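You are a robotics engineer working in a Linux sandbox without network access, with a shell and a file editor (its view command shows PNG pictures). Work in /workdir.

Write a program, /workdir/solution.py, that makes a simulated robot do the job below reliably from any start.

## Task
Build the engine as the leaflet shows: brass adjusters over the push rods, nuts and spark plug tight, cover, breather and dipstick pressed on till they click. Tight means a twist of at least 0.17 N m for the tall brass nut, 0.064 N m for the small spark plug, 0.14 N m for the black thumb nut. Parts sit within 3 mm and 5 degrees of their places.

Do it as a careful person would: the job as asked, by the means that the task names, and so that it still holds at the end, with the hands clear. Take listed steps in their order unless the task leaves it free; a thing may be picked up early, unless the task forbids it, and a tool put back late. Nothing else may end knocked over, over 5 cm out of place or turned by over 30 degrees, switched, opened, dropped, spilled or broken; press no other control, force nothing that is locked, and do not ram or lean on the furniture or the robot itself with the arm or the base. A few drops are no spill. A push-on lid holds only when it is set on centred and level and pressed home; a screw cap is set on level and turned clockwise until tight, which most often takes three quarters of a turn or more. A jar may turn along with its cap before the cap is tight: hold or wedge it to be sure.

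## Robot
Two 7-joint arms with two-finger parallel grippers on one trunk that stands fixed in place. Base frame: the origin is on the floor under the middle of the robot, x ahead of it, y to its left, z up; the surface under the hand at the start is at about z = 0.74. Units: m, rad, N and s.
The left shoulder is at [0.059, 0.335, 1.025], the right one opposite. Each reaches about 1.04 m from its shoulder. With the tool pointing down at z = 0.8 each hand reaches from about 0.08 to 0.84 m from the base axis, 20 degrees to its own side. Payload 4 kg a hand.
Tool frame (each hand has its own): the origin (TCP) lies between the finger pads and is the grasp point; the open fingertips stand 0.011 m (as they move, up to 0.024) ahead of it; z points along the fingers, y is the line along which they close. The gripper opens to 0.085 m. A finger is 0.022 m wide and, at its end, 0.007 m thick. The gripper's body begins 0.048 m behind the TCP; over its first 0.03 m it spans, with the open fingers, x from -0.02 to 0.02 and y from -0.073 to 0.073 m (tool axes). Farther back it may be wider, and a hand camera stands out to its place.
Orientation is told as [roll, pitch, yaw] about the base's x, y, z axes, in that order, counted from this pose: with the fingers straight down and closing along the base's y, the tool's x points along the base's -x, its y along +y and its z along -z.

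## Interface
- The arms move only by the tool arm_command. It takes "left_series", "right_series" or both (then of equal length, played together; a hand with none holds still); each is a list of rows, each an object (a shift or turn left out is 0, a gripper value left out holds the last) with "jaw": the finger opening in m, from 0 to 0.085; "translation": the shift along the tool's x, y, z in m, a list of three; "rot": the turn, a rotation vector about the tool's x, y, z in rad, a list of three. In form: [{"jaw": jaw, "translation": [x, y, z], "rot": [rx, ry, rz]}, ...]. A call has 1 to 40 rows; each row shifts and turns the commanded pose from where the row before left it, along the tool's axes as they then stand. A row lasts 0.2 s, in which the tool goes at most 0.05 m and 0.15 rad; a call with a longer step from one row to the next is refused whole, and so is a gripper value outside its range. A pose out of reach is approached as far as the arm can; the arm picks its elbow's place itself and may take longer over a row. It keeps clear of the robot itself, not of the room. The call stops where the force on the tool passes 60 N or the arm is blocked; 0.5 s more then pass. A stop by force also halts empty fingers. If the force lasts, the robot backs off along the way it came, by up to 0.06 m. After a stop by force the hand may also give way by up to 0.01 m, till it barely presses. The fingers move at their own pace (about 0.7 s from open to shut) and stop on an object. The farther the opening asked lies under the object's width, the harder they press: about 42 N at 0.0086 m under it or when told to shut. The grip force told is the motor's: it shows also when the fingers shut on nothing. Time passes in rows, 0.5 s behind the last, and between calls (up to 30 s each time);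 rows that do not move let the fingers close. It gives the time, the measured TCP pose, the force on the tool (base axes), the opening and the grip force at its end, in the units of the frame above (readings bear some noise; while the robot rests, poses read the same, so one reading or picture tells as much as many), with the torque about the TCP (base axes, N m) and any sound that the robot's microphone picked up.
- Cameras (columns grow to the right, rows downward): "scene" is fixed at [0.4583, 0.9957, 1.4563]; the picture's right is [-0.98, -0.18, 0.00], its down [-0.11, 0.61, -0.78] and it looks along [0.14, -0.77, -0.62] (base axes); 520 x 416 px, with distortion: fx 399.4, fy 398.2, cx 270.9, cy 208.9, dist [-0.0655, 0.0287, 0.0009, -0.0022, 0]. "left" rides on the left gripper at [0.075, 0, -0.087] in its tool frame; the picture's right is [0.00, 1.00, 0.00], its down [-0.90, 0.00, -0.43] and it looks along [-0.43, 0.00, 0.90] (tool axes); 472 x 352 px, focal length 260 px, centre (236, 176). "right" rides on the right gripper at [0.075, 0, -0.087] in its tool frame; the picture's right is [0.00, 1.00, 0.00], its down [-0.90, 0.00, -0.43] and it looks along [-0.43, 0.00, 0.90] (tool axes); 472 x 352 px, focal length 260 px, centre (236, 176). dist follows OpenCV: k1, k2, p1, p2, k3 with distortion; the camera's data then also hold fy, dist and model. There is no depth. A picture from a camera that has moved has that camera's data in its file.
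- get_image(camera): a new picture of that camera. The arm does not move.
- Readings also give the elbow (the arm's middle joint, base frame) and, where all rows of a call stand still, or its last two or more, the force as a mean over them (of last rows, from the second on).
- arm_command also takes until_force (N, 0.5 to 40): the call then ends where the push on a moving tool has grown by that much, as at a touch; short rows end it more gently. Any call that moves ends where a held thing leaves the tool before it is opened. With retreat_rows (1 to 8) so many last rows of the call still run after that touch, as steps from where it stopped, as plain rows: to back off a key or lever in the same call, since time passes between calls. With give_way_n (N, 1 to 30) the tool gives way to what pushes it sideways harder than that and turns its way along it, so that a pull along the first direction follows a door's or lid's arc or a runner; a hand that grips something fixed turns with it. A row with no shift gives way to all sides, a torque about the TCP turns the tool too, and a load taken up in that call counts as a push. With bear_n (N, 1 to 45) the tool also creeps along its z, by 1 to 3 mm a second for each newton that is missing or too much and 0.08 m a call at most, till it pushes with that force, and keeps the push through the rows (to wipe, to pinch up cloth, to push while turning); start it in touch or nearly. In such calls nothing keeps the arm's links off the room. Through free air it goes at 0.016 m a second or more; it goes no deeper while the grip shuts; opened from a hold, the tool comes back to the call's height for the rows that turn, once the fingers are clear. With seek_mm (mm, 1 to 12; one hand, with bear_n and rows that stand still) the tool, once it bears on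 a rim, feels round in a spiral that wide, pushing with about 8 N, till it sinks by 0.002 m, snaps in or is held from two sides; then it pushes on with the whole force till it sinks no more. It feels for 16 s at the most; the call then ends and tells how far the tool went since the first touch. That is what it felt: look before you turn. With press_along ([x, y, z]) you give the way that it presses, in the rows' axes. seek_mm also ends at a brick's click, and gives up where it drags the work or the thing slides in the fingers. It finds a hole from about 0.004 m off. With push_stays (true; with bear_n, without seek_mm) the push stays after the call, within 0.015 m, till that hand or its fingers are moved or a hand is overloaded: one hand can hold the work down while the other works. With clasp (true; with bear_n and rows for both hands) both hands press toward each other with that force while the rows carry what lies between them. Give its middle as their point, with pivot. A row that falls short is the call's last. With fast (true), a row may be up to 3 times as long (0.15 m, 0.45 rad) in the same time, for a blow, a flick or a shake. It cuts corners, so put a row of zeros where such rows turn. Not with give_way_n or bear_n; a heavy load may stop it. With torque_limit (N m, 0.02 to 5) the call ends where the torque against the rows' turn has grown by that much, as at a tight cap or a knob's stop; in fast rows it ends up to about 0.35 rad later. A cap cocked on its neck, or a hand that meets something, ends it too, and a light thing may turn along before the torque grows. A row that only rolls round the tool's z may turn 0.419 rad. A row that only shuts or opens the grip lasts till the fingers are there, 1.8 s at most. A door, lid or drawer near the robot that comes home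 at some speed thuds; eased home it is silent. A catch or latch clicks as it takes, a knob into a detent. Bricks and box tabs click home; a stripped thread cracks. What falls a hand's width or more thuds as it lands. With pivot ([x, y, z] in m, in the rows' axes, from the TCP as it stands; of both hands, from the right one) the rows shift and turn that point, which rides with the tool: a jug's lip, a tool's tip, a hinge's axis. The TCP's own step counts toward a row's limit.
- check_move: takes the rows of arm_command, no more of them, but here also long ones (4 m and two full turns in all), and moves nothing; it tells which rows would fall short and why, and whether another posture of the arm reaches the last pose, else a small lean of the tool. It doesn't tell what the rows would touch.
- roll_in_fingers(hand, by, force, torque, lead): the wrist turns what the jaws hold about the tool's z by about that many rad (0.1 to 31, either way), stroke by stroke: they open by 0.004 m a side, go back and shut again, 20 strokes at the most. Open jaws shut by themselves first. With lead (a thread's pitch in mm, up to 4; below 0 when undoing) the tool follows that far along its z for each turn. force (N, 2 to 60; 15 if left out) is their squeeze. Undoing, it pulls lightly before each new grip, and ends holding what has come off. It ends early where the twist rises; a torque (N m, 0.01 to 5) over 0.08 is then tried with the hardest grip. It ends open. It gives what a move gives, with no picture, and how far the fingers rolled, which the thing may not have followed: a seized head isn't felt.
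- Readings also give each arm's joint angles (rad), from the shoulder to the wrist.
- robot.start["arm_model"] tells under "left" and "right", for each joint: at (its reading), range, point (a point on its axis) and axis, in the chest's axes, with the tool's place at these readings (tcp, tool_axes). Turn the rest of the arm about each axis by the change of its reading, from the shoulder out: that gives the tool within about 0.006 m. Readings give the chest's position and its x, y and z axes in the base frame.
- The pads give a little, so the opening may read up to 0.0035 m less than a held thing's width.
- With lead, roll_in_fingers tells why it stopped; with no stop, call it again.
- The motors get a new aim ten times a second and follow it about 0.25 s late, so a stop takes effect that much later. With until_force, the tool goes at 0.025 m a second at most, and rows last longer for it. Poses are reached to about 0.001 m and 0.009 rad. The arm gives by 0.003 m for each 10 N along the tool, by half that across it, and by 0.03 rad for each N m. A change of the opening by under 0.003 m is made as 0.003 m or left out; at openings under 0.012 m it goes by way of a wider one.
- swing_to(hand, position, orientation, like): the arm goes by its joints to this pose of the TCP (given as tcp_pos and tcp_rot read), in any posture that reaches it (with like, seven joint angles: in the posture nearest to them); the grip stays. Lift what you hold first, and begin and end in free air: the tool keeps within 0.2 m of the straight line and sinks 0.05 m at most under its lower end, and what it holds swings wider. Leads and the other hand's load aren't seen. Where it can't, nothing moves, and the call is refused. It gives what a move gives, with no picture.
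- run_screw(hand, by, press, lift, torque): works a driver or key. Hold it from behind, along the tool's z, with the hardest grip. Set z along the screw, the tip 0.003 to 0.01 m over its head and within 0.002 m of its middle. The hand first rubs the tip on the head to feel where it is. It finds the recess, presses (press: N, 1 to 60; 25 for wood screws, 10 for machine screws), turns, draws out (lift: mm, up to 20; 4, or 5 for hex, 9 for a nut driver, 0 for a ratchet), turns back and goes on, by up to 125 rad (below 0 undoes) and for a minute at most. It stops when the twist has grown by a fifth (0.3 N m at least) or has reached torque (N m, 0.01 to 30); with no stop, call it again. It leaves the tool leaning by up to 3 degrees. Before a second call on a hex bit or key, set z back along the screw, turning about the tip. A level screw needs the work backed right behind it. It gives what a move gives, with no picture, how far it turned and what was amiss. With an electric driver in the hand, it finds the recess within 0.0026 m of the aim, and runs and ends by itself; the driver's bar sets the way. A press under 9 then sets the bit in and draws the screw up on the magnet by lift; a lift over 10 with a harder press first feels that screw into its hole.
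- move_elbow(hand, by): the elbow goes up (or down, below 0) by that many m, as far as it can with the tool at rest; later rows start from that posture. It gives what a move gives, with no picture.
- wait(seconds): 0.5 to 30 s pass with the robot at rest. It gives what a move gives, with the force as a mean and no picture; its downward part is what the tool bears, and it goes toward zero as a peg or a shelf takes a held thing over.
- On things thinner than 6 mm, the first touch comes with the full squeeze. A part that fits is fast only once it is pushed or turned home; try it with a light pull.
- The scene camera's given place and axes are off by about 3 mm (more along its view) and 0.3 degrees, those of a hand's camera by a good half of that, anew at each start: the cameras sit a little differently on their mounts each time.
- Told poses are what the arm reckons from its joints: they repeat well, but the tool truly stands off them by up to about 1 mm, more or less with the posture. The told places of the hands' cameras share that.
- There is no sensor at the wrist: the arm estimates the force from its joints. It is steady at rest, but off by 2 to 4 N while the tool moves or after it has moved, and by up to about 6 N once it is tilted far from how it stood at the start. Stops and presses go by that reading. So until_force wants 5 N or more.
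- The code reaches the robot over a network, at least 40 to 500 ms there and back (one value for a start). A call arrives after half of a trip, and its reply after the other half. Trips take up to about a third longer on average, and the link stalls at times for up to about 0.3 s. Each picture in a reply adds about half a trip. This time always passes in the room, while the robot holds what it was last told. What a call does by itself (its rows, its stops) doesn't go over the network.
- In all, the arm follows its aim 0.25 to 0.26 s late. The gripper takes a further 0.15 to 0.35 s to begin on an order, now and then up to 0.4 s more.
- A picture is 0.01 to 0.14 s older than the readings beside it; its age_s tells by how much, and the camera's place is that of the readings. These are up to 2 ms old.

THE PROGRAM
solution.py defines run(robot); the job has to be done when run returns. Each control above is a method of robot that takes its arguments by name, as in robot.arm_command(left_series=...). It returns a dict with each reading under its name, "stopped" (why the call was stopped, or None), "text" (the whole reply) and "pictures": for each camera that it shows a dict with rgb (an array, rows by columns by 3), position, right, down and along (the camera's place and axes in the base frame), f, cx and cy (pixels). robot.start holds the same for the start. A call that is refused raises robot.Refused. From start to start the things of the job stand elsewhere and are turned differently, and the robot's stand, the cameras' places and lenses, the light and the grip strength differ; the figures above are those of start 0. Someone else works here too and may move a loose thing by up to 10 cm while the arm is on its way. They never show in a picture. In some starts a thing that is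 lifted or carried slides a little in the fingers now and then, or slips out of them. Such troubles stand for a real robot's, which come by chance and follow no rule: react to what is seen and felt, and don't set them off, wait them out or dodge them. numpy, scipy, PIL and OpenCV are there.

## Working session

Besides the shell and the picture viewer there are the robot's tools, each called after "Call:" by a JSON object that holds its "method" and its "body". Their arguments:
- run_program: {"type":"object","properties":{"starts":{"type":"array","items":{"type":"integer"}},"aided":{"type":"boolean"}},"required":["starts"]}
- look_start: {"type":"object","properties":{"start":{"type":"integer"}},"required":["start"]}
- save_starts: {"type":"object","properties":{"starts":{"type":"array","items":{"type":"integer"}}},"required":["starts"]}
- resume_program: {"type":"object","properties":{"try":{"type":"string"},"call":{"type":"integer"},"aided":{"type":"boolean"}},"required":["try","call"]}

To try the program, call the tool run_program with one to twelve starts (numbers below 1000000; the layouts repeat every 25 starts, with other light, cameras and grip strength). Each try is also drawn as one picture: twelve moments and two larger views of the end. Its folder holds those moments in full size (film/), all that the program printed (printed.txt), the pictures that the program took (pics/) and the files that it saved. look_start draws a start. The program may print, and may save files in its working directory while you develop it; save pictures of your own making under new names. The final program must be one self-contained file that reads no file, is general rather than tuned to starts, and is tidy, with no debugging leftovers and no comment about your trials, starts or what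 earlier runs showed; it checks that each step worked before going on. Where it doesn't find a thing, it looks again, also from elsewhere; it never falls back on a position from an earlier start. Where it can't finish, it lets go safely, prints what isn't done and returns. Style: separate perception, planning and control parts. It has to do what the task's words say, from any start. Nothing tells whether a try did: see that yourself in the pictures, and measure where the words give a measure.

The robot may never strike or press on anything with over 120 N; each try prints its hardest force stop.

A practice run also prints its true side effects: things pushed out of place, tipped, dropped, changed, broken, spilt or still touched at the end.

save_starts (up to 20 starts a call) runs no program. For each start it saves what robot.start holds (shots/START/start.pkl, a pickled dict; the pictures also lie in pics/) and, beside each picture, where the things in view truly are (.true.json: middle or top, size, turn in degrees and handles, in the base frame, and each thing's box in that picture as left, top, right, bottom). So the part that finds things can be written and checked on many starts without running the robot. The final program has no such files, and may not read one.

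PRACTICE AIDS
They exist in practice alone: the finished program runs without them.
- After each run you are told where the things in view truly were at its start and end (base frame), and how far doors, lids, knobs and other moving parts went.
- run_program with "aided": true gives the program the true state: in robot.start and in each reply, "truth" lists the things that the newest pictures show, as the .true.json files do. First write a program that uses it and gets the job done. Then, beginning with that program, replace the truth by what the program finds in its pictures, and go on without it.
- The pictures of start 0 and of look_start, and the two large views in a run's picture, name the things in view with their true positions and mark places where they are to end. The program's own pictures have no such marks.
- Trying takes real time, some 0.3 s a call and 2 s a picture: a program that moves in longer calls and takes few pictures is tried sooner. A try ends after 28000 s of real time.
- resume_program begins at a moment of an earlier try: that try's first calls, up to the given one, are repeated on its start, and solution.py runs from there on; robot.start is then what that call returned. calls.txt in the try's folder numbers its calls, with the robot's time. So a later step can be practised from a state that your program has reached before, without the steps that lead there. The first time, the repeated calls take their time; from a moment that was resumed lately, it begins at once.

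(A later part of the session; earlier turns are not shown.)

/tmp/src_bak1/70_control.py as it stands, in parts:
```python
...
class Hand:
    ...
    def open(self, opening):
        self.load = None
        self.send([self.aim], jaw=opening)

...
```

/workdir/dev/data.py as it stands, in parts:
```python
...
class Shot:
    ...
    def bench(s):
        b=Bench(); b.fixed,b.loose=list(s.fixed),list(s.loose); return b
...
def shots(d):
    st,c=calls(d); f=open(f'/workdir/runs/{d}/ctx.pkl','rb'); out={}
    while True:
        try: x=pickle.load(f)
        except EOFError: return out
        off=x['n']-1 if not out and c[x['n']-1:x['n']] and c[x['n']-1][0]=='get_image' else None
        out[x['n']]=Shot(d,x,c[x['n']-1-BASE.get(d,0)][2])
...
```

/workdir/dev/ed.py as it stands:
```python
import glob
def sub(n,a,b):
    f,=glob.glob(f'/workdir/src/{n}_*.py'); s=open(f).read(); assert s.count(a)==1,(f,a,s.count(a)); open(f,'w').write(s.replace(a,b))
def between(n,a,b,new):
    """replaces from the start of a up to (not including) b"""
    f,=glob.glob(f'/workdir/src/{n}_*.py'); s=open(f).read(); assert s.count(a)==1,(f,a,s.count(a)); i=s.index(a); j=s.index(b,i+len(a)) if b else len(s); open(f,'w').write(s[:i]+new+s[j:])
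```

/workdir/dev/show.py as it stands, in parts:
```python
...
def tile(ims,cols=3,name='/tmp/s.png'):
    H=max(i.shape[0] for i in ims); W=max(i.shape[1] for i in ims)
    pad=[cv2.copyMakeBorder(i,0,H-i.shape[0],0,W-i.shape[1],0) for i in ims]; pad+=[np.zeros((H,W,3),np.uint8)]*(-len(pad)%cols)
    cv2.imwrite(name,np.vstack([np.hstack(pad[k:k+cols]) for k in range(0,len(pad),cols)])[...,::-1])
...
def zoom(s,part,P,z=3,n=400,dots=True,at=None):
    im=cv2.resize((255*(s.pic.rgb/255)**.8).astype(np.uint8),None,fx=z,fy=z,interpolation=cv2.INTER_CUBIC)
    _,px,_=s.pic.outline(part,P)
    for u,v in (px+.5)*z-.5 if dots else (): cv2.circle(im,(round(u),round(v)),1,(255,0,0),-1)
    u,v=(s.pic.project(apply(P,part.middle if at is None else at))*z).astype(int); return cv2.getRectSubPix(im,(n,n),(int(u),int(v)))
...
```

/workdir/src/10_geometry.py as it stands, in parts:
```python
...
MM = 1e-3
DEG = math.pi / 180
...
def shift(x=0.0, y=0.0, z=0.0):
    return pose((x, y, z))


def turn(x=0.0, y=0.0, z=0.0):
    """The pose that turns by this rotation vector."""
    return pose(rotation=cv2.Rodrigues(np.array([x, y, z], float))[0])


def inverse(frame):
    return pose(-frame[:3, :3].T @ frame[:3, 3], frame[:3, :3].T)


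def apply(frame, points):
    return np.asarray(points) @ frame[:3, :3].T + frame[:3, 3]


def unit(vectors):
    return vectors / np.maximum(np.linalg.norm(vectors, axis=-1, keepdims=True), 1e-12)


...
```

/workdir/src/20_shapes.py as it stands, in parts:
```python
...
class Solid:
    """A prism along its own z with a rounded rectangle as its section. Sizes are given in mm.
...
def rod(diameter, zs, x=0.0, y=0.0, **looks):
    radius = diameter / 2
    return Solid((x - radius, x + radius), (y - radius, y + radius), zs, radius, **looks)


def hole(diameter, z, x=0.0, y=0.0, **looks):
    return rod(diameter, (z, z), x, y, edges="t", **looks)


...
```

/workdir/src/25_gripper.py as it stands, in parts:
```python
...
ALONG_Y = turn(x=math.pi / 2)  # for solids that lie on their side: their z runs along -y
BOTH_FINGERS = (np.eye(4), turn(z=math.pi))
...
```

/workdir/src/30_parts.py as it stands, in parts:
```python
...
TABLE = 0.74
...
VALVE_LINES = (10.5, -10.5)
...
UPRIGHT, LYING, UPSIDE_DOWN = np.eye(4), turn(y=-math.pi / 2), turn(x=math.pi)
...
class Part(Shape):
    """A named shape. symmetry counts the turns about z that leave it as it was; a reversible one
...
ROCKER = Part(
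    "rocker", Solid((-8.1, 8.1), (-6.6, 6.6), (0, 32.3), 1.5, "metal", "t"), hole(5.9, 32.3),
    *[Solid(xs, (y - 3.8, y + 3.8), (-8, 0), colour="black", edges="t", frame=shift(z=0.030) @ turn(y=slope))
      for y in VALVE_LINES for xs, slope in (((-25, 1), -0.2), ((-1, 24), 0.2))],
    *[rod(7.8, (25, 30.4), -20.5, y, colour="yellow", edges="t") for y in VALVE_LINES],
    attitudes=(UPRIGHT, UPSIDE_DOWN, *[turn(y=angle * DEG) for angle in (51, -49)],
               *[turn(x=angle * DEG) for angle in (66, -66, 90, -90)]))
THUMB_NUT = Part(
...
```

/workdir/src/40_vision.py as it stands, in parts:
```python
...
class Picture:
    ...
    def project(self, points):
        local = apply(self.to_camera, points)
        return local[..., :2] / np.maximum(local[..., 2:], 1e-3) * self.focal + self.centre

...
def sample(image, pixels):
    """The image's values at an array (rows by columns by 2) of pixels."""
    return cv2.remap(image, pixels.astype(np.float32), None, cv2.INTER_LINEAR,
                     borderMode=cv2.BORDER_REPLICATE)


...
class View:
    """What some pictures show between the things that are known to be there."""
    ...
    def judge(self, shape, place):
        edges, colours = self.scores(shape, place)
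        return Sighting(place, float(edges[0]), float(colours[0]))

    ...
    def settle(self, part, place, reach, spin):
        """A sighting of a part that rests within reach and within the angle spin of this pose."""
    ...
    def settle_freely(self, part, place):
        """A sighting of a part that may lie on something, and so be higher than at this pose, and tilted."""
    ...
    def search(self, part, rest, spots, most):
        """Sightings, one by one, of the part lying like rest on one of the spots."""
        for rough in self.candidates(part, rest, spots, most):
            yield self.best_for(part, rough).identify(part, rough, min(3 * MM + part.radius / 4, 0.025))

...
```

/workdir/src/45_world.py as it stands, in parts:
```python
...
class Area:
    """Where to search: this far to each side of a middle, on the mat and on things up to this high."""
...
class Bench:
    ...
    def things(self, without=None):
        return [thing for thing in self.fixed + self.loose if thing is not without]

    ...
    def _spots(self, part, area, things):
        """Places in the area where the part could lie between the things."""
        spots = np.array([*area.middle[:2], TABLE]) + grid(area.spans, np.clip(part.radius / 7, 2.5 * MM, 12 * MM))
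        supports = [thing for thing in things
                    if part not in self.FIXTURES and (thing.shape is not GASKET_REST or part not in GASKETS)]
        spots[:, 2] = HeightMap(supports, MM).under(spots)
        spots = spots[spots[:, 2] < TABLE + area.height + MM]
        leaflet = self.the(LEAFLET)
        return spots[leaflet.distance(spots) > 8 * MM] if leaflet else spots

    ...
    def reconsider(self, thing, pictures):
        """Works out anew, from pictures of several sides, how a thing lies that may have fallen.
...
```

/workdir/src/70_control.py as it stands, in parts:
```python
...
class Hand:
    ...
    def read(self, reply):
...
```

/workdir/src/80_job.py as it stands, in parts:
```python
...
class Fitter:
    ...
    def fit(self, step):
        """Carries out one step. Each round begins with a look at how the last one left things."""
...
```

Call:
{"method": "run_program", "body": {"starts": [152,154,157,160], "aided": true}}

```text
start 152: the program ran to its end; ended at 926 s after 398 calls; force stops 0; side effects: none; picture: runs/044_start152/film.png
truly, at the start (base frame, m): cam follower middle [0.511, -0.269, 0.754], turned 109.0 degrees; push rod middle [0.75, -0.291, 0.791], turned -90.0 degrees; cam follower middle [0.803, -0.062, 0.754], turned -166.0 degrees; push rod middle [0.75, -0.333, 0.791], turned -90.0 degrees; yellow base gasket middle [0.75, 0.282, 0.753], turned -88.0 degrees; cylinder barrel middle [0.549, 0.309, 0.768], turned 88.0 degrees; copper head gasket middle [0.75, 0.418, 0.753], turned -93.0 degrees; finned cylinder head middle [0.558, 0.472, 0.774], turned -98.0 degrees; rocker assembly middle [0.551, -0.158, 0.756], turned 129.0 degrees; tall brass nut middle [0.545, -0.404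, 0.751], turned 136.0 degrees; tall brass nut middle [0.524, -0.062, 0.751], turned 5.0 degrees; tall brass nut middle [0.487, -0.121, 0.751], turned -4.0 degrees; tall brass nut middle [0.683, -0.318, 0.751], turned 153.0 degrees; small spark plug middle [0.75, -0.249, 0.78], turned -90.0 degrees; black thumb nut middle [0.592, -0.302, 0.747], turned 74.0 degrees; red rocker cover middle [0.902, -0.37, 0.762], turned -19.0 degrees
truly, at the end (base frame, m): push rod middle [0.75, -0.291, 0.791], turned -90.0 degrees; push rod middle [0.75, -0.333, 0.791], turned -90.0 degrees; cylinder barrel middle [0.38, -0.119, 0.768], turned 150.0 degrees; finned cylinder head middle [0.558, 0.472, 0.774], turned -98.0 degrees; rocker assembly middle [0.419, -0.004, 0.755], turned 119.0 degrees; tall brass nut middle [0.524, -0.062, 0.751], turned 5.0 degrees; tall brass nut middle [0.683, -0.318, 0.751], turned 153.0 degrees; small spark plug middle [0.75, -0.249, 0.78], turned -90.0 degrees; red rocker cover middle [0.902, -0.37, 0.762], turned -19.0 degrees

start 154: the program ran to its end; ended at 1156 s after 446 calls; force stops 0; side effects: none; picture: runs/044_start154/film.png
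truly, at the start (base frame, m): cam follower middle [0.657, -0.052, 0.754], turned -143.0 degrees; push rod middle [0.75, -0.191, 0.791], turned -90.0 degrees; cam follower middle [0.485, -0.022, 0.754], turned -90.0 degrees; push rod middle [0.75, -0.233, 0.791], turned -90.0 degrees; yellow base gasket middle [0.75, 0.382, 0.753], turned -88.0 degrees; cylinder barrel middle [0.599, 0.353, 0.768], turned -153.0 degrees; copper head gasket middle [0.755, 0.525, 0.753], turned -93.0 degrees; finned cylinder head middle [0.6, 0.548, 0.774], turned -123.0 degrees; rocker assembly middle [0.579, -0.128, 0.756], turned -141.0 degrees; tall brass nut middle [0.792, 0.093, 0.751], turned 41.0 degrees; tall brass nut middle [0.365, -0.12, 0.751], turned 131.0 degrees; tall brass nut middle [0.436, -0.323, 0.751], turned 62.0 degrees; tall brass nut middle [0.623, -0.281, 0.751], turned -129.0 degrees; small spark plug middle [0.75, -0.149, 0.78], turned -90.0 degrees; black thumb nut middle [0.449, 0.09, 0.747], turned -152.0 degrees; red rocker cover middle [0.514, -0.215, 0.762], turned -164.0 degrees
truly, at the end (base frame, m): cam follower middle [0.657, -0.052, 0.754], turned -143.0 degrees; push rod middle [0.75, -0.191, 0.791], turned -90.0 degrees; push rod middle [0.75, -0.233, 0.791], turned -90.0 degrees; yellow base gasket middle [0.75, 0.382, 0.753], turned -88.0 degrees; cylinder barrel middle [0.381, 0.001, 0.768], turned -60.0 degrees; copper head gasket middle [0.755, 0.525, 0.753], turned -93.0 degrees; finned cylinder head middle [0.6, 0.548, 0.774], turned -123.0 degrees; rocker assembly middle [0.271, 0.197, 0.756], turned 51.0 degrees; tall brass nut middle [0.792, 0.093, 0.751], turned 41.0 degrees; small spark plug middle [0.75, -0.149, 0.78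], turned -90.0 degrees; black thumb nut middle [0.449, 0.09, 0.747], turned -152.0 degrees; blue breather middle [0.748, 0.0, 0.754], turned -125.0 degrees; yellow dipstick middle [0.908, -0.081, 0.749], turned 49.0 degrees

start 157: the program ran to its end; ended at 1040 s after 450 calls; force stops 0; side effects: none; picture: runs/044_start157/film.png
truly, at the start (base frame, m): cam follower middle [0.804, -0.272, 0.754], turned 62.0 degrees; push rod middle [0.7, -0.241, 0.791], turned -90.0 degrees; cam follower middle [0.523, -0.248, 0.754], turned -83.0 degrees; push rod middle [0.7, -0.283, 0.791], turned -90.0 degrees; yellow base gasket middle [0.7, 0.332, 0.753], turned -88.0 degrees; cylinder barrel middle [0.531, 0.346, 0.768], turned 126.0 degrees; copper head gasket middle [0.698, 0.472, 0.753], turned -95.0 degrees; finned cylinder head middle [0.347, 0.384, 0.774], turned 156.0 degrees; rocker assembly middle [0.471, -0.018, 0.756], turned 65.0 degrees; tall brass nut middle [0.596, -0.179, 0.751], turned 61.0 degrees; tall brass nut middle [0.593, -0.435, 0.751], turned -81.0 degrees; tall brass nut middle [0.368, -0.042, 0.751], turned 168.0 degrees; tall brass nut middle [0.728, -0.019, 0.751], turned -157.0 degrees; small spark plug middle [0.7, -0.199, 0.78], turned -90.0 degrees; black thumb nut middle [0.723, 0.079, 0.747], turned -130.0 degrees; red rocker cover middle [0.539, -0.362, 0.762], turned 174.0 degrees
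truly, at the end (base frame, m): cam follower middle [0.804, -0.272, 0.754], turned 62.0 degrees; push rod middle [0.7, -0.241, 0.791], turned -90.0 degrees; cam follower middle [0.523, -0.248, 0.754], turned -83.0 degrees; push rod middle [0.7, -0.283, 0.791], turned -90.0 degrees; yellow base gasket middle [0.7, 0.332, 0.753], turned -88.0 degrees; cylinder barrel middle [0.32, -0.139, 0.768], turned -30.0 degrees; copper head gasket middle [0.698, 0.472, 0.753], turned -95.0 degrees; finned cylinder head middle [0.347, 0.384, 0.774], turned 156.0 degrees; rocker assembly middle [0.428, 0.149, 0.756], turned -132.0 degrees; tall brass nut middle [0.596, -0.179, 0.751], turned 61.0 degrees; tall brass nut middle [0.593, -0.435, 0.751], turned -81.0 degrees; tall brass nut middle [0.368, -0.042, 0.751], turned 168.0 degrees; tall brass nut middle [0.728, -0.019, 0.751], turned -157.0 degrees; small spark plug middle [0.7, -0.199, 0.78], turned -90.0 degrees; black thumb nut middle [0.723, 0.079, 0.747], turned -130.0 degrees; red rocker cover middle [0.539, -0.362, 0.762], turned 174.0 degrees

start 160: the program ran to its end; ended at 311 s after 131 calls; force stops 0; side effects: none; picture: runs/044_start160/film.png
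truly, at the start (base frame, m): cam follower middle [0.478, -0.109, 0.754], turned 138.0 degrees; push rod middle [0.7, -0.191, 0.791], turned -90.0 degrees; cam follower middle [0.688, 0.016, 0.754], turned 139.0 degrees; push rod middle [0.7, -0.233, 0.791], turned -90.0 degrees; yellow base gasket middle [0.7, 0.382, 0.753], turned -88.0 degrees; cylinder barrel middle [0.464, 0.415, 0.768], turned 61.0 degrees; copper head gasket middle [0.7, 0.518, 0.753], turned -93.0 degrees; finned cylinder head middle [0.543, 0.584, 0.774], turned -172.0 degrees; rocker assembly middle [0.779, -0.241, 0.756], turned 5.0 degrees; tall brass nut middle [0.522, 0.295, 0.751], turned 23.0 degrees; tall brass nut middle [0.658, 0.178, 0.751], turned -18.0 degrees; tall brass nut middle [0.429, 0.136, 0.751], turned 20.0 degrees; tall brass nut middle [0.571, -0.132, 0.751], turned 82.0 degrees; small spark plug middle [0.7, -0.149, 0.78], turned -90.0 degrees; black thumb nut middle [0.624, -0.109, 0.747], turned -118.0 degrees; red rocker cover middle [0.556, -0.338, 0.762], turned -130.0 degrees
truly, at the end (base frame, m): cam follower middle [0.478, -0.109, 0.754], turned 138.0 degrees; push rod middle [0.7, -0.191, 0.791], turned -90.0 degrees; cam follower middle [0.688, 0.016, 0.754], turned 139.0 degrees; push rod middle [0.7, -0.233, 0.791], turned -90.0 degrees; yellow base gasket middle [0.7, 0.382, 0.753], turned -88.0 degrees; cylinder barrel middle [0.385, -0.065, 0.768], turned -31.0 degrees; copper head gasket middle [0.7, 0.518, 0.753], turned -93.0 degrees; finned cylinder head middle [0.543, 0.584, 0.774], turned -172.0 degrees; rocker assembly middle [0.779, -0.241, 0.756], turned 5.0 degrees; tall brass nut middle [0.522, 0.295, 0.751], turned 23.0 degrees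; tall brass nut middle [0.658, 0.178, 0.751], turned -18.0 degrees; tall brass nut middle [0.429, 0.136, 0.751], turned 20.0 degrees; tall brass nut middle [0.571, -0.132, 0.751], turned 82.0 degrees; small spark plug middle [0.7, -0.149, 0.78], turned -90.0 degrees; black thumb nut middle [0.624, -0.109, 0.747], turned -118.0 degrees; red rocker cover middle [0.556, -0.338, 0.762], turned -130.0 degrees
```

```bash
cd /workdir/runs; for s in 152 154 157 160; do echo "== $s"; grep " X \|TROUBLE\|grasp ->\|reconsider\|search ->\|END" 044_start$s/log.txt | sed "s/'name': 'rocker assembly', //; s/'size': [^]]*], //; s/'name': 'cylinder barrel', //" | cut -c1-175; done
```

```text
== 152
  48   119 X lay 3 barrel left [508.9 301.2 811.4]88/-45 > [391.0 -61.8 800.8]36/45 aside c5.8 w25 p14,14
  59   143  grasp -> w 24.8 off [-50.0 -0.3 -50.5](-0.4 -0.0 0.2)
  69   166   search -> barrel [411.9 -97.7 799.9] tilt 90 T[9.4 5.7 0.9] tilt 90/90
  80   195   reconsider -> True barrel [354.0 -131.6 791.9] moved [-8.7 -6.2 -1. ] score 0.73 T[ 0.6 -0.5 -0.1] tilt 90/90
  93   238   grasp -> w 24.8 off [-50.5 -0.2 -49.9](0.1 0.2 -0.0)
 104   262 X barrel OK [{'centre': [0.42, 0.0, 0.768], 'yaw': -120.0, 'tilt': 0, 'foot_top_z': [0.74, 0.796]}]
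 104   262 X lay 2 barrel right [437.1 32.4 811.1]150/45 > [436.1 -125.4 794.5]134/-45 aside c7.7 w31 p14,14
 117   292  grasp -> w 30.7 off [50.9 0.5 -49.5](0.7 -0.0 0.1)
 129   321   search -> barrel [401.0 -140.2 799.9] tilt 90 T[ 0.4 -0.2 -0.1] tilt 90/90
 140   352   reconsider -> True barrel [400.8 -140.5 785.9] moved [-0.1 -0.3  0. ] score 0.73 T[ 0.2 -0.5 -0.1] tilt 90/90
 158   402   grasp -> w 30.7 off [50.6 0.3 -50.2](-0.0 -0.1 -0.1)
 171   433 X barrel OK [{'centre': [0.38, -0.119, 0.768], 'yaw': 150.0, 'tilt': 0, 'foot_top_z': [0.74, 0.796]}]
 174   436 X rocker {'centre': [0.551, -0.158, 0.756], 'yaw': 129.0, 'tilt': 0, 'foot_top_z': [0.74, 0.772]}
 180   455 X w 0.0283
 189   474 X rocker {'centre': [0.48, -0.004, 0.752], 'yaw': 170.0, 'tilt': 69, 'foot_top_z': [0.733, 0.771]}
 204   504 X w 0.0324
 213   522 X rocker {'centre': [0.438, 0.02, 0.752], 'yaw': 134.0, 'tilt': 69, 'foot_top_z': [0.733, 0.771]}
 230   562 X w 0.0415
 239   580 X rocker {'centre': [0.512, 0.019, 0.752], 'yaw': 2.0, 'tilt': 69, 'foot_top_z': [0.733, 0.771]}
 258   629 X w 0.0496
 268   649 X rocker {'centre': [0.395, 0.008, 0.754], 'yaw': 2.0, 'tilt': 90, 'foot_top_z': [0.74, 0.769]}
 285   687 X w 0.0432
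 295   707 X rocker {'centre': [0.412, 0.009, 0.752], 'yaw': -2.0, 'tilt': 69, 'foot_top_z': [0.733, 0.771]}
 310   736 X w 0.0324
 319   754 X rocker {'centre': [0.455, 0.016, 0.755], 'yaw': -132.0, 'tilt': 49, 'foot_top_z': [0.726, 0.784]}
 335   785 X w 0.0355
 343   805  TROUBLE in _fly Trouble the right arm fell short: out of reach
 343   805 X trouble the right arm fell short: out of reach
 350   822 X rocker {'centre': [0.436, -0.001, 0.752], 'yaw': 138.0, 'tilt': 69, 'foot_top_z': [0.733, 0.771]}
 365   851 X w 0.0424
 374   870 X rocker {'centre': [0.507, 0.012, 0.754], 'yaw': -178.0, 'tilt': 90, 'foot_top_z': [0.74, 0.769]}
 392   913 X w 0.0488
 398   926 END real 747 cpu 102
== 154
  44   116 X lay 3 barrel right [610.7 313.2 811.4]-153/45 > [364.6 66.1 800.8]157/-45 aside c8.0 w25 p5,14
  57   150  grasp -> w 24.8 off [51.1 -0.1 -50.4](-0.1 -0.2 -0.0)
  67   174   search -> barrel [183.8 44.7 799.9] tilt 90 T[-161.5  -47.6    0.9] tilt 90/90
  80   218   reconsider -> True barrel [135.0 75.3 815.3] moved [-18.6   3.2   9.7] score 0.49 T[-180.1  -44.4   10.7] tilt 90/102
  85   246  TROUBLE in carry Trouble the barrel is not where it was
  85   246 X trouble the barrel is not where it was
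  90   262   search -> barrel [92.4 -100.0 785.9] tilt 90 T[-222.2 -229.3    0.9] tilt 90/90
 101   297   reconsider -> False barrel [92.4 -100.0 785.9] moved [0. 0. 0.] score 0.13 T[-222.2 -229.3    0.9] tilt 90/90
 101   297   search -> barrel [321.4 152.5 799.9] tilt 90 T[-7.9  7.1  0.9] tilt 90/90
 112   333   reconsider -> True barrel [363.8 103.2 791.9] moved [ 7.4 -6.8 -1. ] score 0.67 T[-0.4  0.4 -0.1] tilt 90/90
 130   387   grasp -> w 24.8 off [49.5 -0.5 -49.6](0.1 -0.4 0.1)
 142   421 X barrel OK [{'centre': [0.38, 0.0, 0.768], 'yaw': -30.0, 'tilt': 0, 'foot_top_z': [0.74, 0.796]}]
 142   421 X lay 1 barrel left [419.7 -5.2 811.1]60/45 > [378.5 161.2 808.5]-173/-45 aside c5.7 w31 p14,14
 153   447  grasp -> w 31.1 off [48.8 0.4 -50.2](-0.1 -0.1 0.3)
 166   483   search -> barrel [363.0 121.8 799.9] tilt 90 T[ 0.1 -0.9 -0.1] tilt 90/90
 179   527   reconsider -> True barrel [306.3 117.2 799.9] moved [-0.9  0.9  0. ] score 0.74 T[-0.8  0.  -0.1] tilt 90/90
 198   586   grasp -> w 30.8 off [-50.4 -0.4 -49.9](-0.1 0.1 -0.2)
 209   613 X barrel OK [{'centre': [0.381, 0.001, 0.768], 'yaw': -60.0, 'tilt': 0, 'foot_top_z': [0.74, 0.796]}]
 214   627 X rocker {'centre': [0.579, -0.128, 0.756], 'yaw': -141.0, 'tilt': 0, 'foot_top_z': [0.74, 0.772]}
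 218   636 X w 0.0283
 225   648 X rocker {'centre': [0.299, 0.081, 0.756], 'yaw': 45.0, 'tilt': 180, 'foot_top_z': [0.74, 0.772]}
 242   692 X w 0.0287
 251   713 X rocker {'centre': [0.389, 0.142, 0.752], 'yaw': 161.0, 'tilt': 69, 'foot_top_z': [0.733, 0.771]}
 267   750 X w 0.0357
 274   761 X rocker {'centre': [0.461, 0.256, 0.754], 'yaw': -36.0, 'tilt': 90, 'foot_top_z': [0.74, 0.769]}
 289   799 X w 0.0347
 298   820 X rocker {'centre': [0.402, 0.134, 0.756], 'yaw': 57.0, 'tilt': 180, 'foot_top_z': [0.74, 0.772]}
 316   865 X w 0.0493
 323   875 X rocker {'centre': [0.379, 0.182, 0.752], 'yaw': -170.0, 'tilt': 69, 'foot_top_z': [0.733, 0.771]}
 340   917 X w 0.0347
 347   928 X rocker {'centre': [0.348, 0.135, 0.752], 'yaw': -93.0, 'tilt': 69, 'foot_top_z': [0.733, 0.771]}
 365   973 X w 0.0497
 372   983 X rocker {'centre': [0.335, 0.239, 0.752], 'yaw': -106.0, 'tilt': 69, 'foot_top_z': [0.733, 0.771]}
 389  1025 X w 0.0497
 396  1036 X rocker {'centre': [0.303, 0.143, 0.756], 'yaw': -165.0, 'tilt': 180, 'foot_top_z': [0.74, 0.772]}
 414  1083 X w 0.0493
 421  1095 X rocker {'centre': [0.415, 0.133, 0.752], 'yaw': -25.0, 'tilt': 69, 'foot_top_z': [0.733, 0.771]}
 438  1138 X w 0.036
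 446  1156 END real 973 cpu 202
== 157
  48   116 X lay 2 barrel left [511.4 375.7 811.1]-144/-45 > [375.7 -131.5 794.5]49/45 aside c6.1 w31 p14,14
  59   136  grasp -> w 30.7 off [-50.5 0.8 -50.0](0.2 0.0 -0.2)
  72   169   search -> barrel [173.4 29.7 740.0] tilt 0 T[-143.8  163.9  -25. ] tilt 90/0
  85   204   reconsider -> True barrel [211.8 18.0 785.9] moved [ 6.6 -5.4 24.9] score 0.40 T[-137.2  158.4   -0.1] tilt 90/90
  88   219  TROUBLE in carry Trouble the barrel is not where it was
  88   219 X trouble the barrel is not where it was
  91   221   search -> barrel [301.3 -167.4 799.9] tilt 90 T[ 0.4 -7.9 -0.1] tilt 90/90
 104   265   reconsider -> True barrel [302.1 -161.5 785.9] moved [-0.8  7.4  0. ] score 0.73 T[-0.4 -0.5 -0.1] tilt 90/90
 123   314   grasp -> w 30.7 off [50.4 -0.3 -49.8](-0.1 -0.1 -0.2)
 133   335 X barrel OK [{'centre': [0.38, 0.06, 0.768], 'yaw': 0.0, 'tilt': 0, 'foot_top_z': [0.74, 0.796]}]
 133   335 X lay 1 barrel left [416.5 75.9 811.1]-90/-45 > [421.7 -86.7 808.5]69/45 aside c6.1 w31 p14,14
 145   358  grasp -> w 30.7 off [-50.7 0.0 -49.6](-0.6 0.0 0.1)
 155   381   search -> barrel [451.0 -113.7 799.9] tilt 90 T[ 1.   0.1 -0.1] tilt 90/90
 167   409   reconsider -> True barrel [429.7 -165.7 799.9] moved [-1.5  0.4  0. ] score 0.73 T[-0.5  0.5 -0.1] tilt 90/90
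 186   463   grasp -> w 30.7 off [48.0 0.4 -49.3](-0.1 0.1 -0.2)
 196   489 X barrel OK [{'centre': [0.32, -0.139, 0.768], 'yaw': -30.0, 'tilt': 0, 'foot_top_z': [0.74, 0.796]}]
 201   502 X rocker {'centre': [0.471, -0.018, 0.756], 'yaw': 65.0, 'tilt': 0, 'foot_top_z': [0.74, 0.772]}
 207   520 X w 0.0284
 216   538 X rocker {'centre': [0.361, 0.055, 0.756], 'yaw': 85.0, 'tilt': 50, 'foot_top_z': [0.727, 0.785]}
 233   575 X w 0.0284
 243   596 X rocker {'centre': [0.4, 0.096, 0.752], 'yaw': 97.0, 'tilt': 69, 'foot_top_z': [0.733, 0.771]}
 260   634 X w 0.0351
 269   654 X rocker {'centre': [0.464, 0.053, 0.754], 'yaw': -112.0, 'tilt': 64, 'foot_top_z': [0.731, 0.777]}
 286   691 X w 0.0339
 295   709 X rocker {'centre': [0.419, 0.042, 0.752], 'yaw': -74.0, 'tilt': 69, 'foot_top_z': [0.733, 0.771]}
 313   749 X w 0.0345
 322   768 X rocker {'centre': [0.433, 0.031, 0.752], 'yaw': -60.0, 'tilt': 69, 'foot_top_z': [0.733, 0.771]}
 341   815 X w 0.0325
 351   835 X rocker {'centre': [0.478, -0.014, 0.754], 'yaw': -76.0, 'tilt': 62, 'foot_top_z': [0.73, 0.778]}
 370   884 X w 0.0319
 379   902 X rocker {'centre': [0.388, 0.075, 0.754], 'yaw': 175.0, 'tilt': 90, 'foot_top_z': [0.74, 0.769]}
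 396   938 X w 0.0325
 403   946 X rocker {'centre': [0.32, 0.07, 0.752], 'yaw': -149.0, 'tilt': 69, 'foot_top_z': [0.733, 0.771]}
 420   982 X w 0.0371
 427   991 X rocker {'centre': [0.396, 0.076, 0.752], 'yaw': -171.0, 'tilt': 69, 'foot_top_z': [0.733, 0.771]}
 444  1028 X w 0.0415
 450  1040 END real 848 cpu 130
== 160
  44   100 X lay 1 barrel left [469.5 453.3 811.1]-29/-45 > [316.1 156.2 808.5]54/45 aside c7.3 w31 p14,14
  55   121  grasp -> w 30.7 off [-51.4 0.0 -50.1](0.2 -0.1 0.3)
  67   153   search -> barrel [338.5 123.2 799.9] tilt 90 T[ 1.1  0.5 -0.1] tilt 90/90
  80   195   reconsider -> True barrel [305.3 77.8 799.9] moved [-0.5  0.   0. ] score 0.70 T[ 0.7  0.5 -0.1] tilt 90/90
  99   244   grasp -> w 30.7 off [-49.3 -0.2 -49.1](-0.3 -0.1 -0.0)
 110   268 X barrel OK [{'centre': [0.38, -0.119, 0.768], 'yaw': -30.0, 'tilt': 0, 'foot_top_z': [0.74, 0.796]}]
 110   268 X lay 2 barrel left [410.3 -139.9 811.1]-120/45 > [344.7 49.3 794.5]156/-45 aside c7.1 w31 p14,14
 121   288   TROUBLE in grasp Trouble the fingers met something at the barrel
 124   294 X trouble the fingers met something at the barrel
 129   306 X rocker {'centre': [0.779, -0.241, 0.756], 'yaw': 5.0, 'tilt': 0, 'foot_top_z': [0.74, 0.772]}
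 129   306 X no room
 131   311 END real 341 cpu 89
```

```bash
cd /workdir; python3 - <<'E'
exec(open('/workdir/dev/ed.py').read())
sub(30,"(66, -66, 90, -90)","(69, -69, 90, -90)")
sub(45,'''        spots = spots[spots[:, 2] < TABLE + area.height + MM]
''','''        on_mat = (np.abs(spots[:, :2] - self.MAT.middle) <= self.MAT.spans).all(1)
        spots = spots[on_mat & (spots[:, 2] < TABLE + area.height + MM)]
''')
E
cat > dev/t_rock.py <<'E'
exec(open('/workdir/dev/show.py').read())
import time
def tilt(P): return math.degrees(math.acos(np.clip(P[2,2],-1,1)))
def cases(runs):
    for d in runs:
        S=shots(d); ns=sorted(S)
        for i,n in enumerate(ns):
            s=S[n]
            if not s.stack or s.stack[0]=='build' or s.stack==[]: pass
            t=[t for t in s.truth if 'rocker assembly' in t['name']]
            if t and t[0]['tilt']>5 and s.stack[:1]!=['look_round'] and i+3<len(ns) and all(S[k].stack[:1]==['look_round'] for k in ns[i+1:i+4]):
                yield d,n,s,[S[k] for k in ns[i+1:i+4]],t[0]
if __name__=='__main__':
  if 'EDIT' in os.environ: exec(os.environ['EDIT'])
  ims=[]
  for d,n,s,close,t in cases(sys.argv[1:]):
    b=s.bench(); t0=time.time(); found=[x for x in b.search([s.pic],Area(np.array(t['centre'])+[.02,.03,0],(.15,.15))) if x.shape is ROCKER]
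    txt='%s %d true %d:'%(d[-3:],n,t['tilt'])
    def desc(th,pics): return ' t%.0f e%.1f s%.2f'%(tilt(th.pose),np.linalg.norm(th.middle-t['centre'])*1e3,View(pics,b.things(th)).judge(ROCKER,th.pose).score)
    if found:
        th=found[0]; txt+=desc(th,[s.pic]); pics=[c.pic for c in close]; ok=b.reconsider(th,pics); txt+=' | %s'%ok+desc(th,pics)
        ims.append(zoom(close[0],ROCKER,th.pose,z=3,n=250))
    print(txt,'%.0fs'%(time.time()-t0),flush=True)
  tile(ims,5,'/tmp/s%s.png'%sys.argv[1][-3:])
E
sed -i '1s/^/import os\n/' dev/t_rock.py; (python3 dev/t_rock.py 044_start152 044_start157 > /tmp/a.txt 2>&1 & python3 dev/t_rock.py 044_start154 > /tmp/b.txt 2>&1; wait); cat /tmp/a.txt /tmp/b.txt
```

```text
Still running in the background as job /tmp/bash_jobs.1000/362ad7f8098d (pid 12867).
```

View /tmp/s152.png

```text
The path /tmp/s152.png does not exist. Please provide a valid path.
```

```bash
cat /tmp/a.txt /tmp/b.txt; nproc; uptime
```

```text
152 189 true 69: t90 e6.0 s0.44 | True t69 e2.3 s0.54 41s
152 213 true 69: t90 e4.5 s0.55 | True t69 e1.8 s0.53 41s
152 239 true 69: t90 e9.0 s0.61 | True t69 e2.9 s0.46 34s
152 268 true 90: 2s
152 295 true 69: t90 e5.6 s0.49 | True t69 e1.7 s0.51 37s
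152 319 true 49: t49 e1.8 s0.68 | True t49 e1.9 s0.55 40s
152 350 true 69: t90 e5.2 s0.55 | True t69 e2.3 s0.52 36s
152 374 true 90: t90 e2.3 s0.60 | True t90 e2.2 s0.50 38s
157 216 true 50: t51 e1.1 s0.52 | True t51 e1.3 s0.46 30s
157 243 true 69: t90 e4.4 s0.50 | True t69 e2.2 s0.48 41s
157 269 true 64: t90 e8.7 s0.53 | True t90 e50.2 s0.49 44s
157 295 true 69: t90 e3.8 s0.56 | True t69 e1.4 s0.52 36s
157 322 true 69: t90 e5.4 s0.55 | True t69 e1.7 s0.49 40s
157 351 true 62: t90 e2.9 s0.50 | True t65 e2.0 s0.52 44s
157 379 true 90: t90 e3.9 s0.52 | True t90 e2.0 s0.52 35s
157 403 true 69: t0 e14.3 s0.34 | True t69 e1.9 s0.50 32s
154 225 true 180: t90 e107.2 s0.81 | False t90 e107.2 s0.12 24s
154 251 true 69: t90 e4.2 s0.60 | True t69 e1.2 s0.48 41s
154 274 true 90: t90 e27.5 s0.58 | True t90 e1.9 s0.51 30s
154 298 true 180: t0 e0.9 s0.49 | True t180 e0.3 s0.62 44s
154 323 true 69: t90 e172.2 s0.64 | True t51 e176.6 s0.93 37s
154 347 true 69: t69 e130.8 s0.82 | False t69 e130.8 s0.07 26s
154 372 true 69: t90 e150.7 s0.72 | True t90 e161.4 s0.58 27s
154 396 true 180: t0 e1.0 s0.57 | True t180 e0.5 s0.59 19s
154 421 true 69: t69 e2.0 s0.52 | True t69 e2.7 s0.52 43s
2
 09:38:35 up 1 day, 13:19,  0 users,  load average: 1.00, 1.11, 0.87
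```

View /tmp/s152.png

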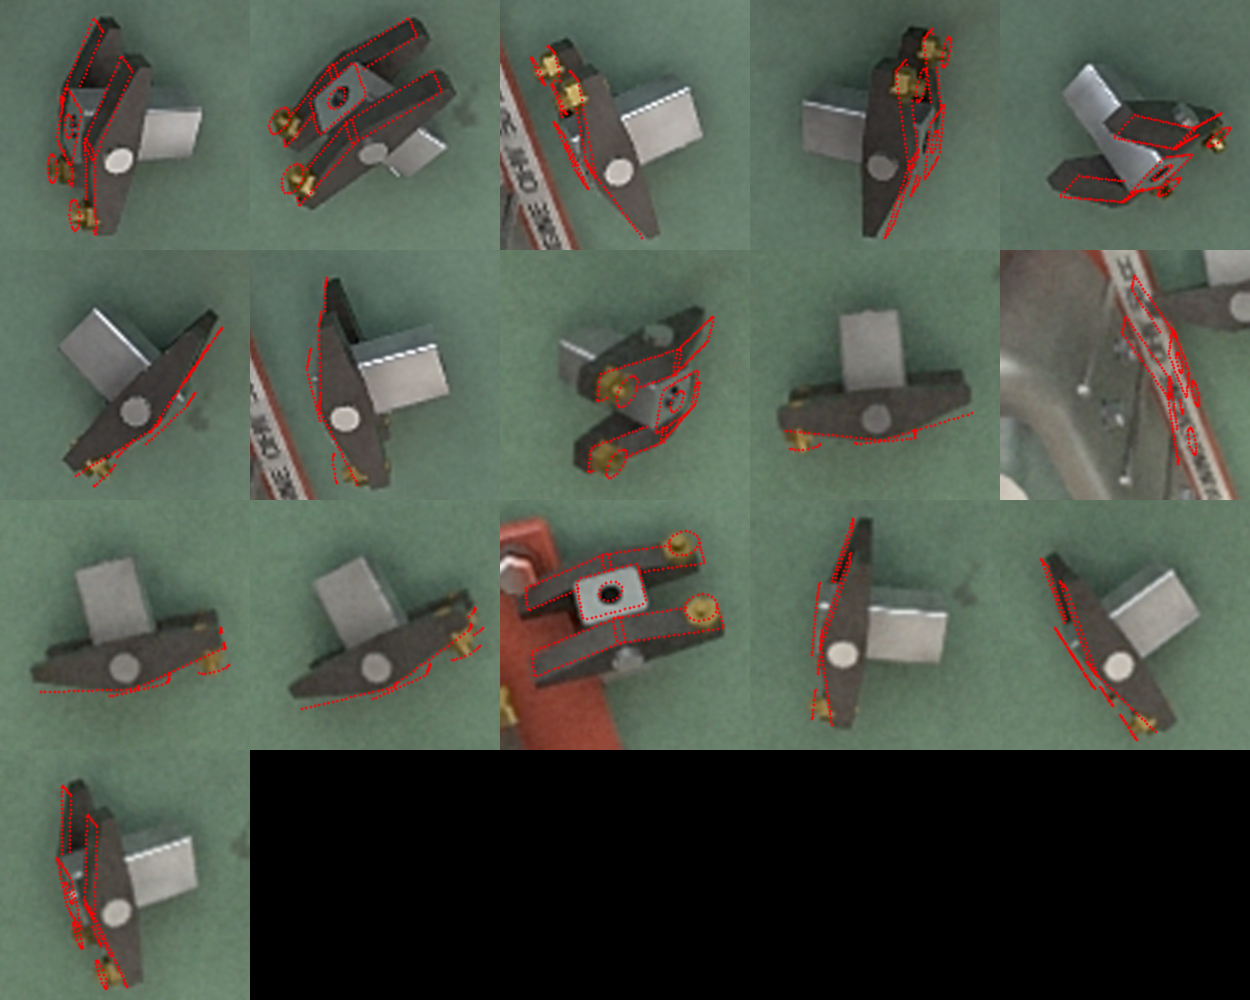

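View /tmp/s154.png

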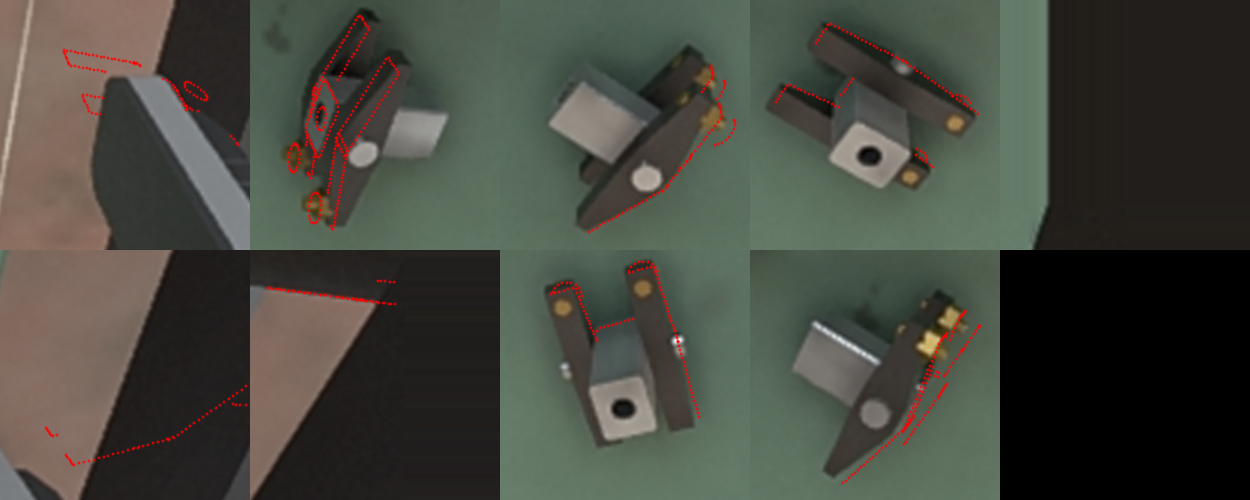

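```bash
cd /workdir; cat > /tmp/v.py <<'E'
__name__='x'; exec(open('/workdir/dev/t_rock.py').read())
arms=[s for s in ROCKER.solids if s.colour=='black']
POST=Part('p',Solid((-8.1,8.1),(-6.6,6.6),(0,32.3),1.5,'metal','tbs'),hole(5.9,32.3),hole(5.9,0,frame=UPSIDE_DOWN),*[Solid((-24,24),(y-3.8,y+3.8),(18,29),edges='') for y in VALVE_LINES],
  *[rod(7,(y,y),0,24,edges='t',frame=f@ALONG_Y) for f in BOTH_FINGERS for y in (14.5,)])
out=[];keep=[]
for d,n,s,close,t in cases(['044_start152','044_start157','044_start154']):
    if t['tilt']!=90 and t['tilt']!=69 or len(out)>=6: continue
    if t['tilt']==69 and len(out)<0: continue
    V=View([c.pic for c in close]); c=np.array(t['centre']); rests=[r for r in ROCKER.rests if abs(tilt(r)-t['tilt'])<2]
    best=max((V.settle(ROCKER,shift(*c[:2],TABLE)@turn(z=a)@r,5*MM,.2) for r in rests for a in np.arange(12)*30*DEG),key=lambda x:x.score)
    P=V.settle_freely(POST,best.pose).pose; P=V.fit(POST,P,(MM,MM,MM,.02,.02,.03)); sy=np.sign(P[2,1])
    pic=max(V.pictures,key=lambda p:sy*unit(apply(inverse(P),p.eye))[1])
    xs=np.arange(-30,30,.1); zs=np.arange(36,-2,-.1); pts=np.zeros((len(zs),len(xs),3)); pts[...,0]=xs*MM; pts[...,1]=sy*14.3*MM; pts[...,2]=zs[:,None]*MM
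    im=(255*(sample(pic.rgb,pic.project(apply(P,pts)))/255)**.7).astype(np.uint8).copy()
    for x in range(-25,26,5):
        for z in range(0,36,5): cv2.circle(im,(300+10*x,360-10*z),2 if (x%10 or z%10) else 3,(255,0,0),-1)
    cv2.putText(im,'%s %d t%d/%.0f'%(d[-3:],n,t['tilt'],tilt(P)),(5,20),0,.6,(255,255,0),1); out.append(im); print(d,n,(apply(P,ROCKER.middle)-c)*1e3,flush=True)
tile(out,2)
E
timeout 550 python3 /tmp/v.py
```

```text
Traceback (most recent call last):
  File "/tmp/v.py", line 1, in <module>
    __name__='x'; exec(open('/workdir/dev/t_rock.py').read())
                  ~~~~^^^^^^^^^^^^^^^^^^^^^^^^^^^^^^^^^^^^^^^
  File "<string>", line 2, in <module>
  File "<string>", line 1, in <module>
  File "<string>", line 2, in <module>
  File "/workdir/dev/tools.py", line 4, in loadsrc
    exec(compile(''.join(open(f).read() for f in sorted(glob.glob('/workdir/src/*.py')) if f.split('/')[-1][:2]<=upto),'src','exec'),g)
    ~~~~^^^^^^^^^^^^^^^^^^^^^^^^^^^^^^^^^^^^^^^^^^^^^^^^^^^^^^^^^^^^^^^^^^^^^^^^^^^^^^^^^^^^^^^^^^^^^^^^^^^^^^^^^^^^^^^^^^^^^^^^^^^^^^^
  File "src", line 1416, in <module>
AttributeError: 'NoneType' object has no attribute '__dict__'. Did you mean: '__dir__'?
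```

View /tmp/s.png

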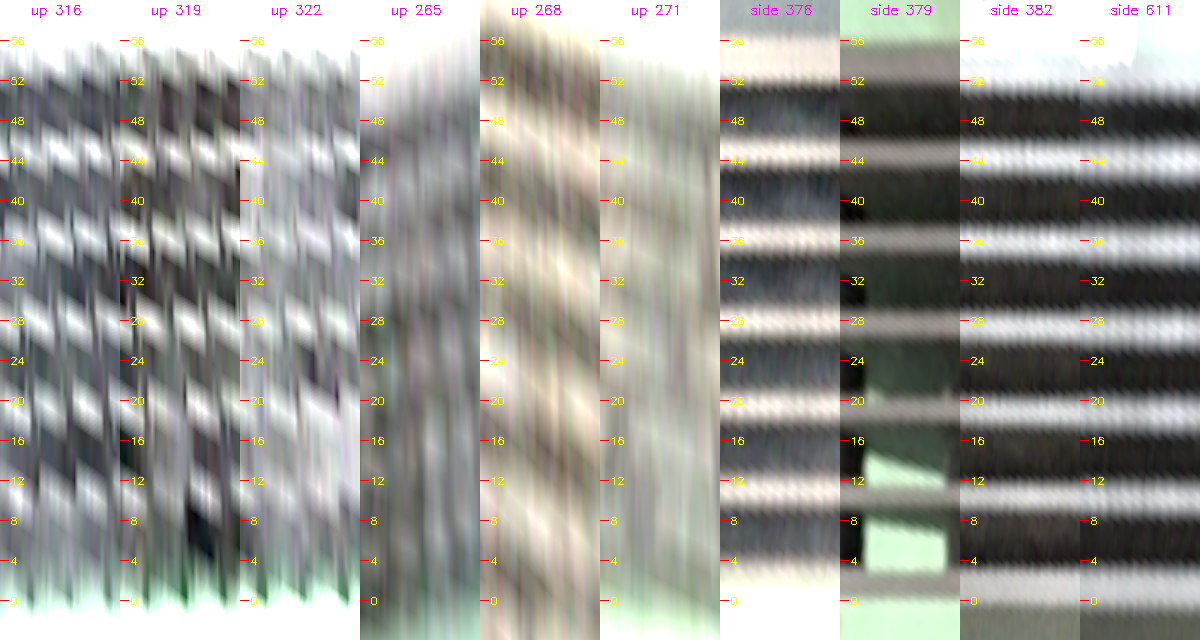

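```bash
cd /workdir; sed -i "1s/.*/exec(open('\/workdir\/dev\/t_rock.py').read().split('if __name__')[0])/" /tmp/v.py; rm /tmp/s.png; timeout 550 python3 /tmp/v.py
```

```text
044_start152 189 [ 0.6 -0.5  0.5]
044_start152 213 [ 0.3 -0.3  0.7]
044_start152 239 [ 0.3 -1.2  0.6]
044_start152 268 [ 0.3 -1.2  1. ]
044_start152 295 [ 0.3 -0.1  0.7]
044_start152 350 [-0.2 -0.3  0.3]
```

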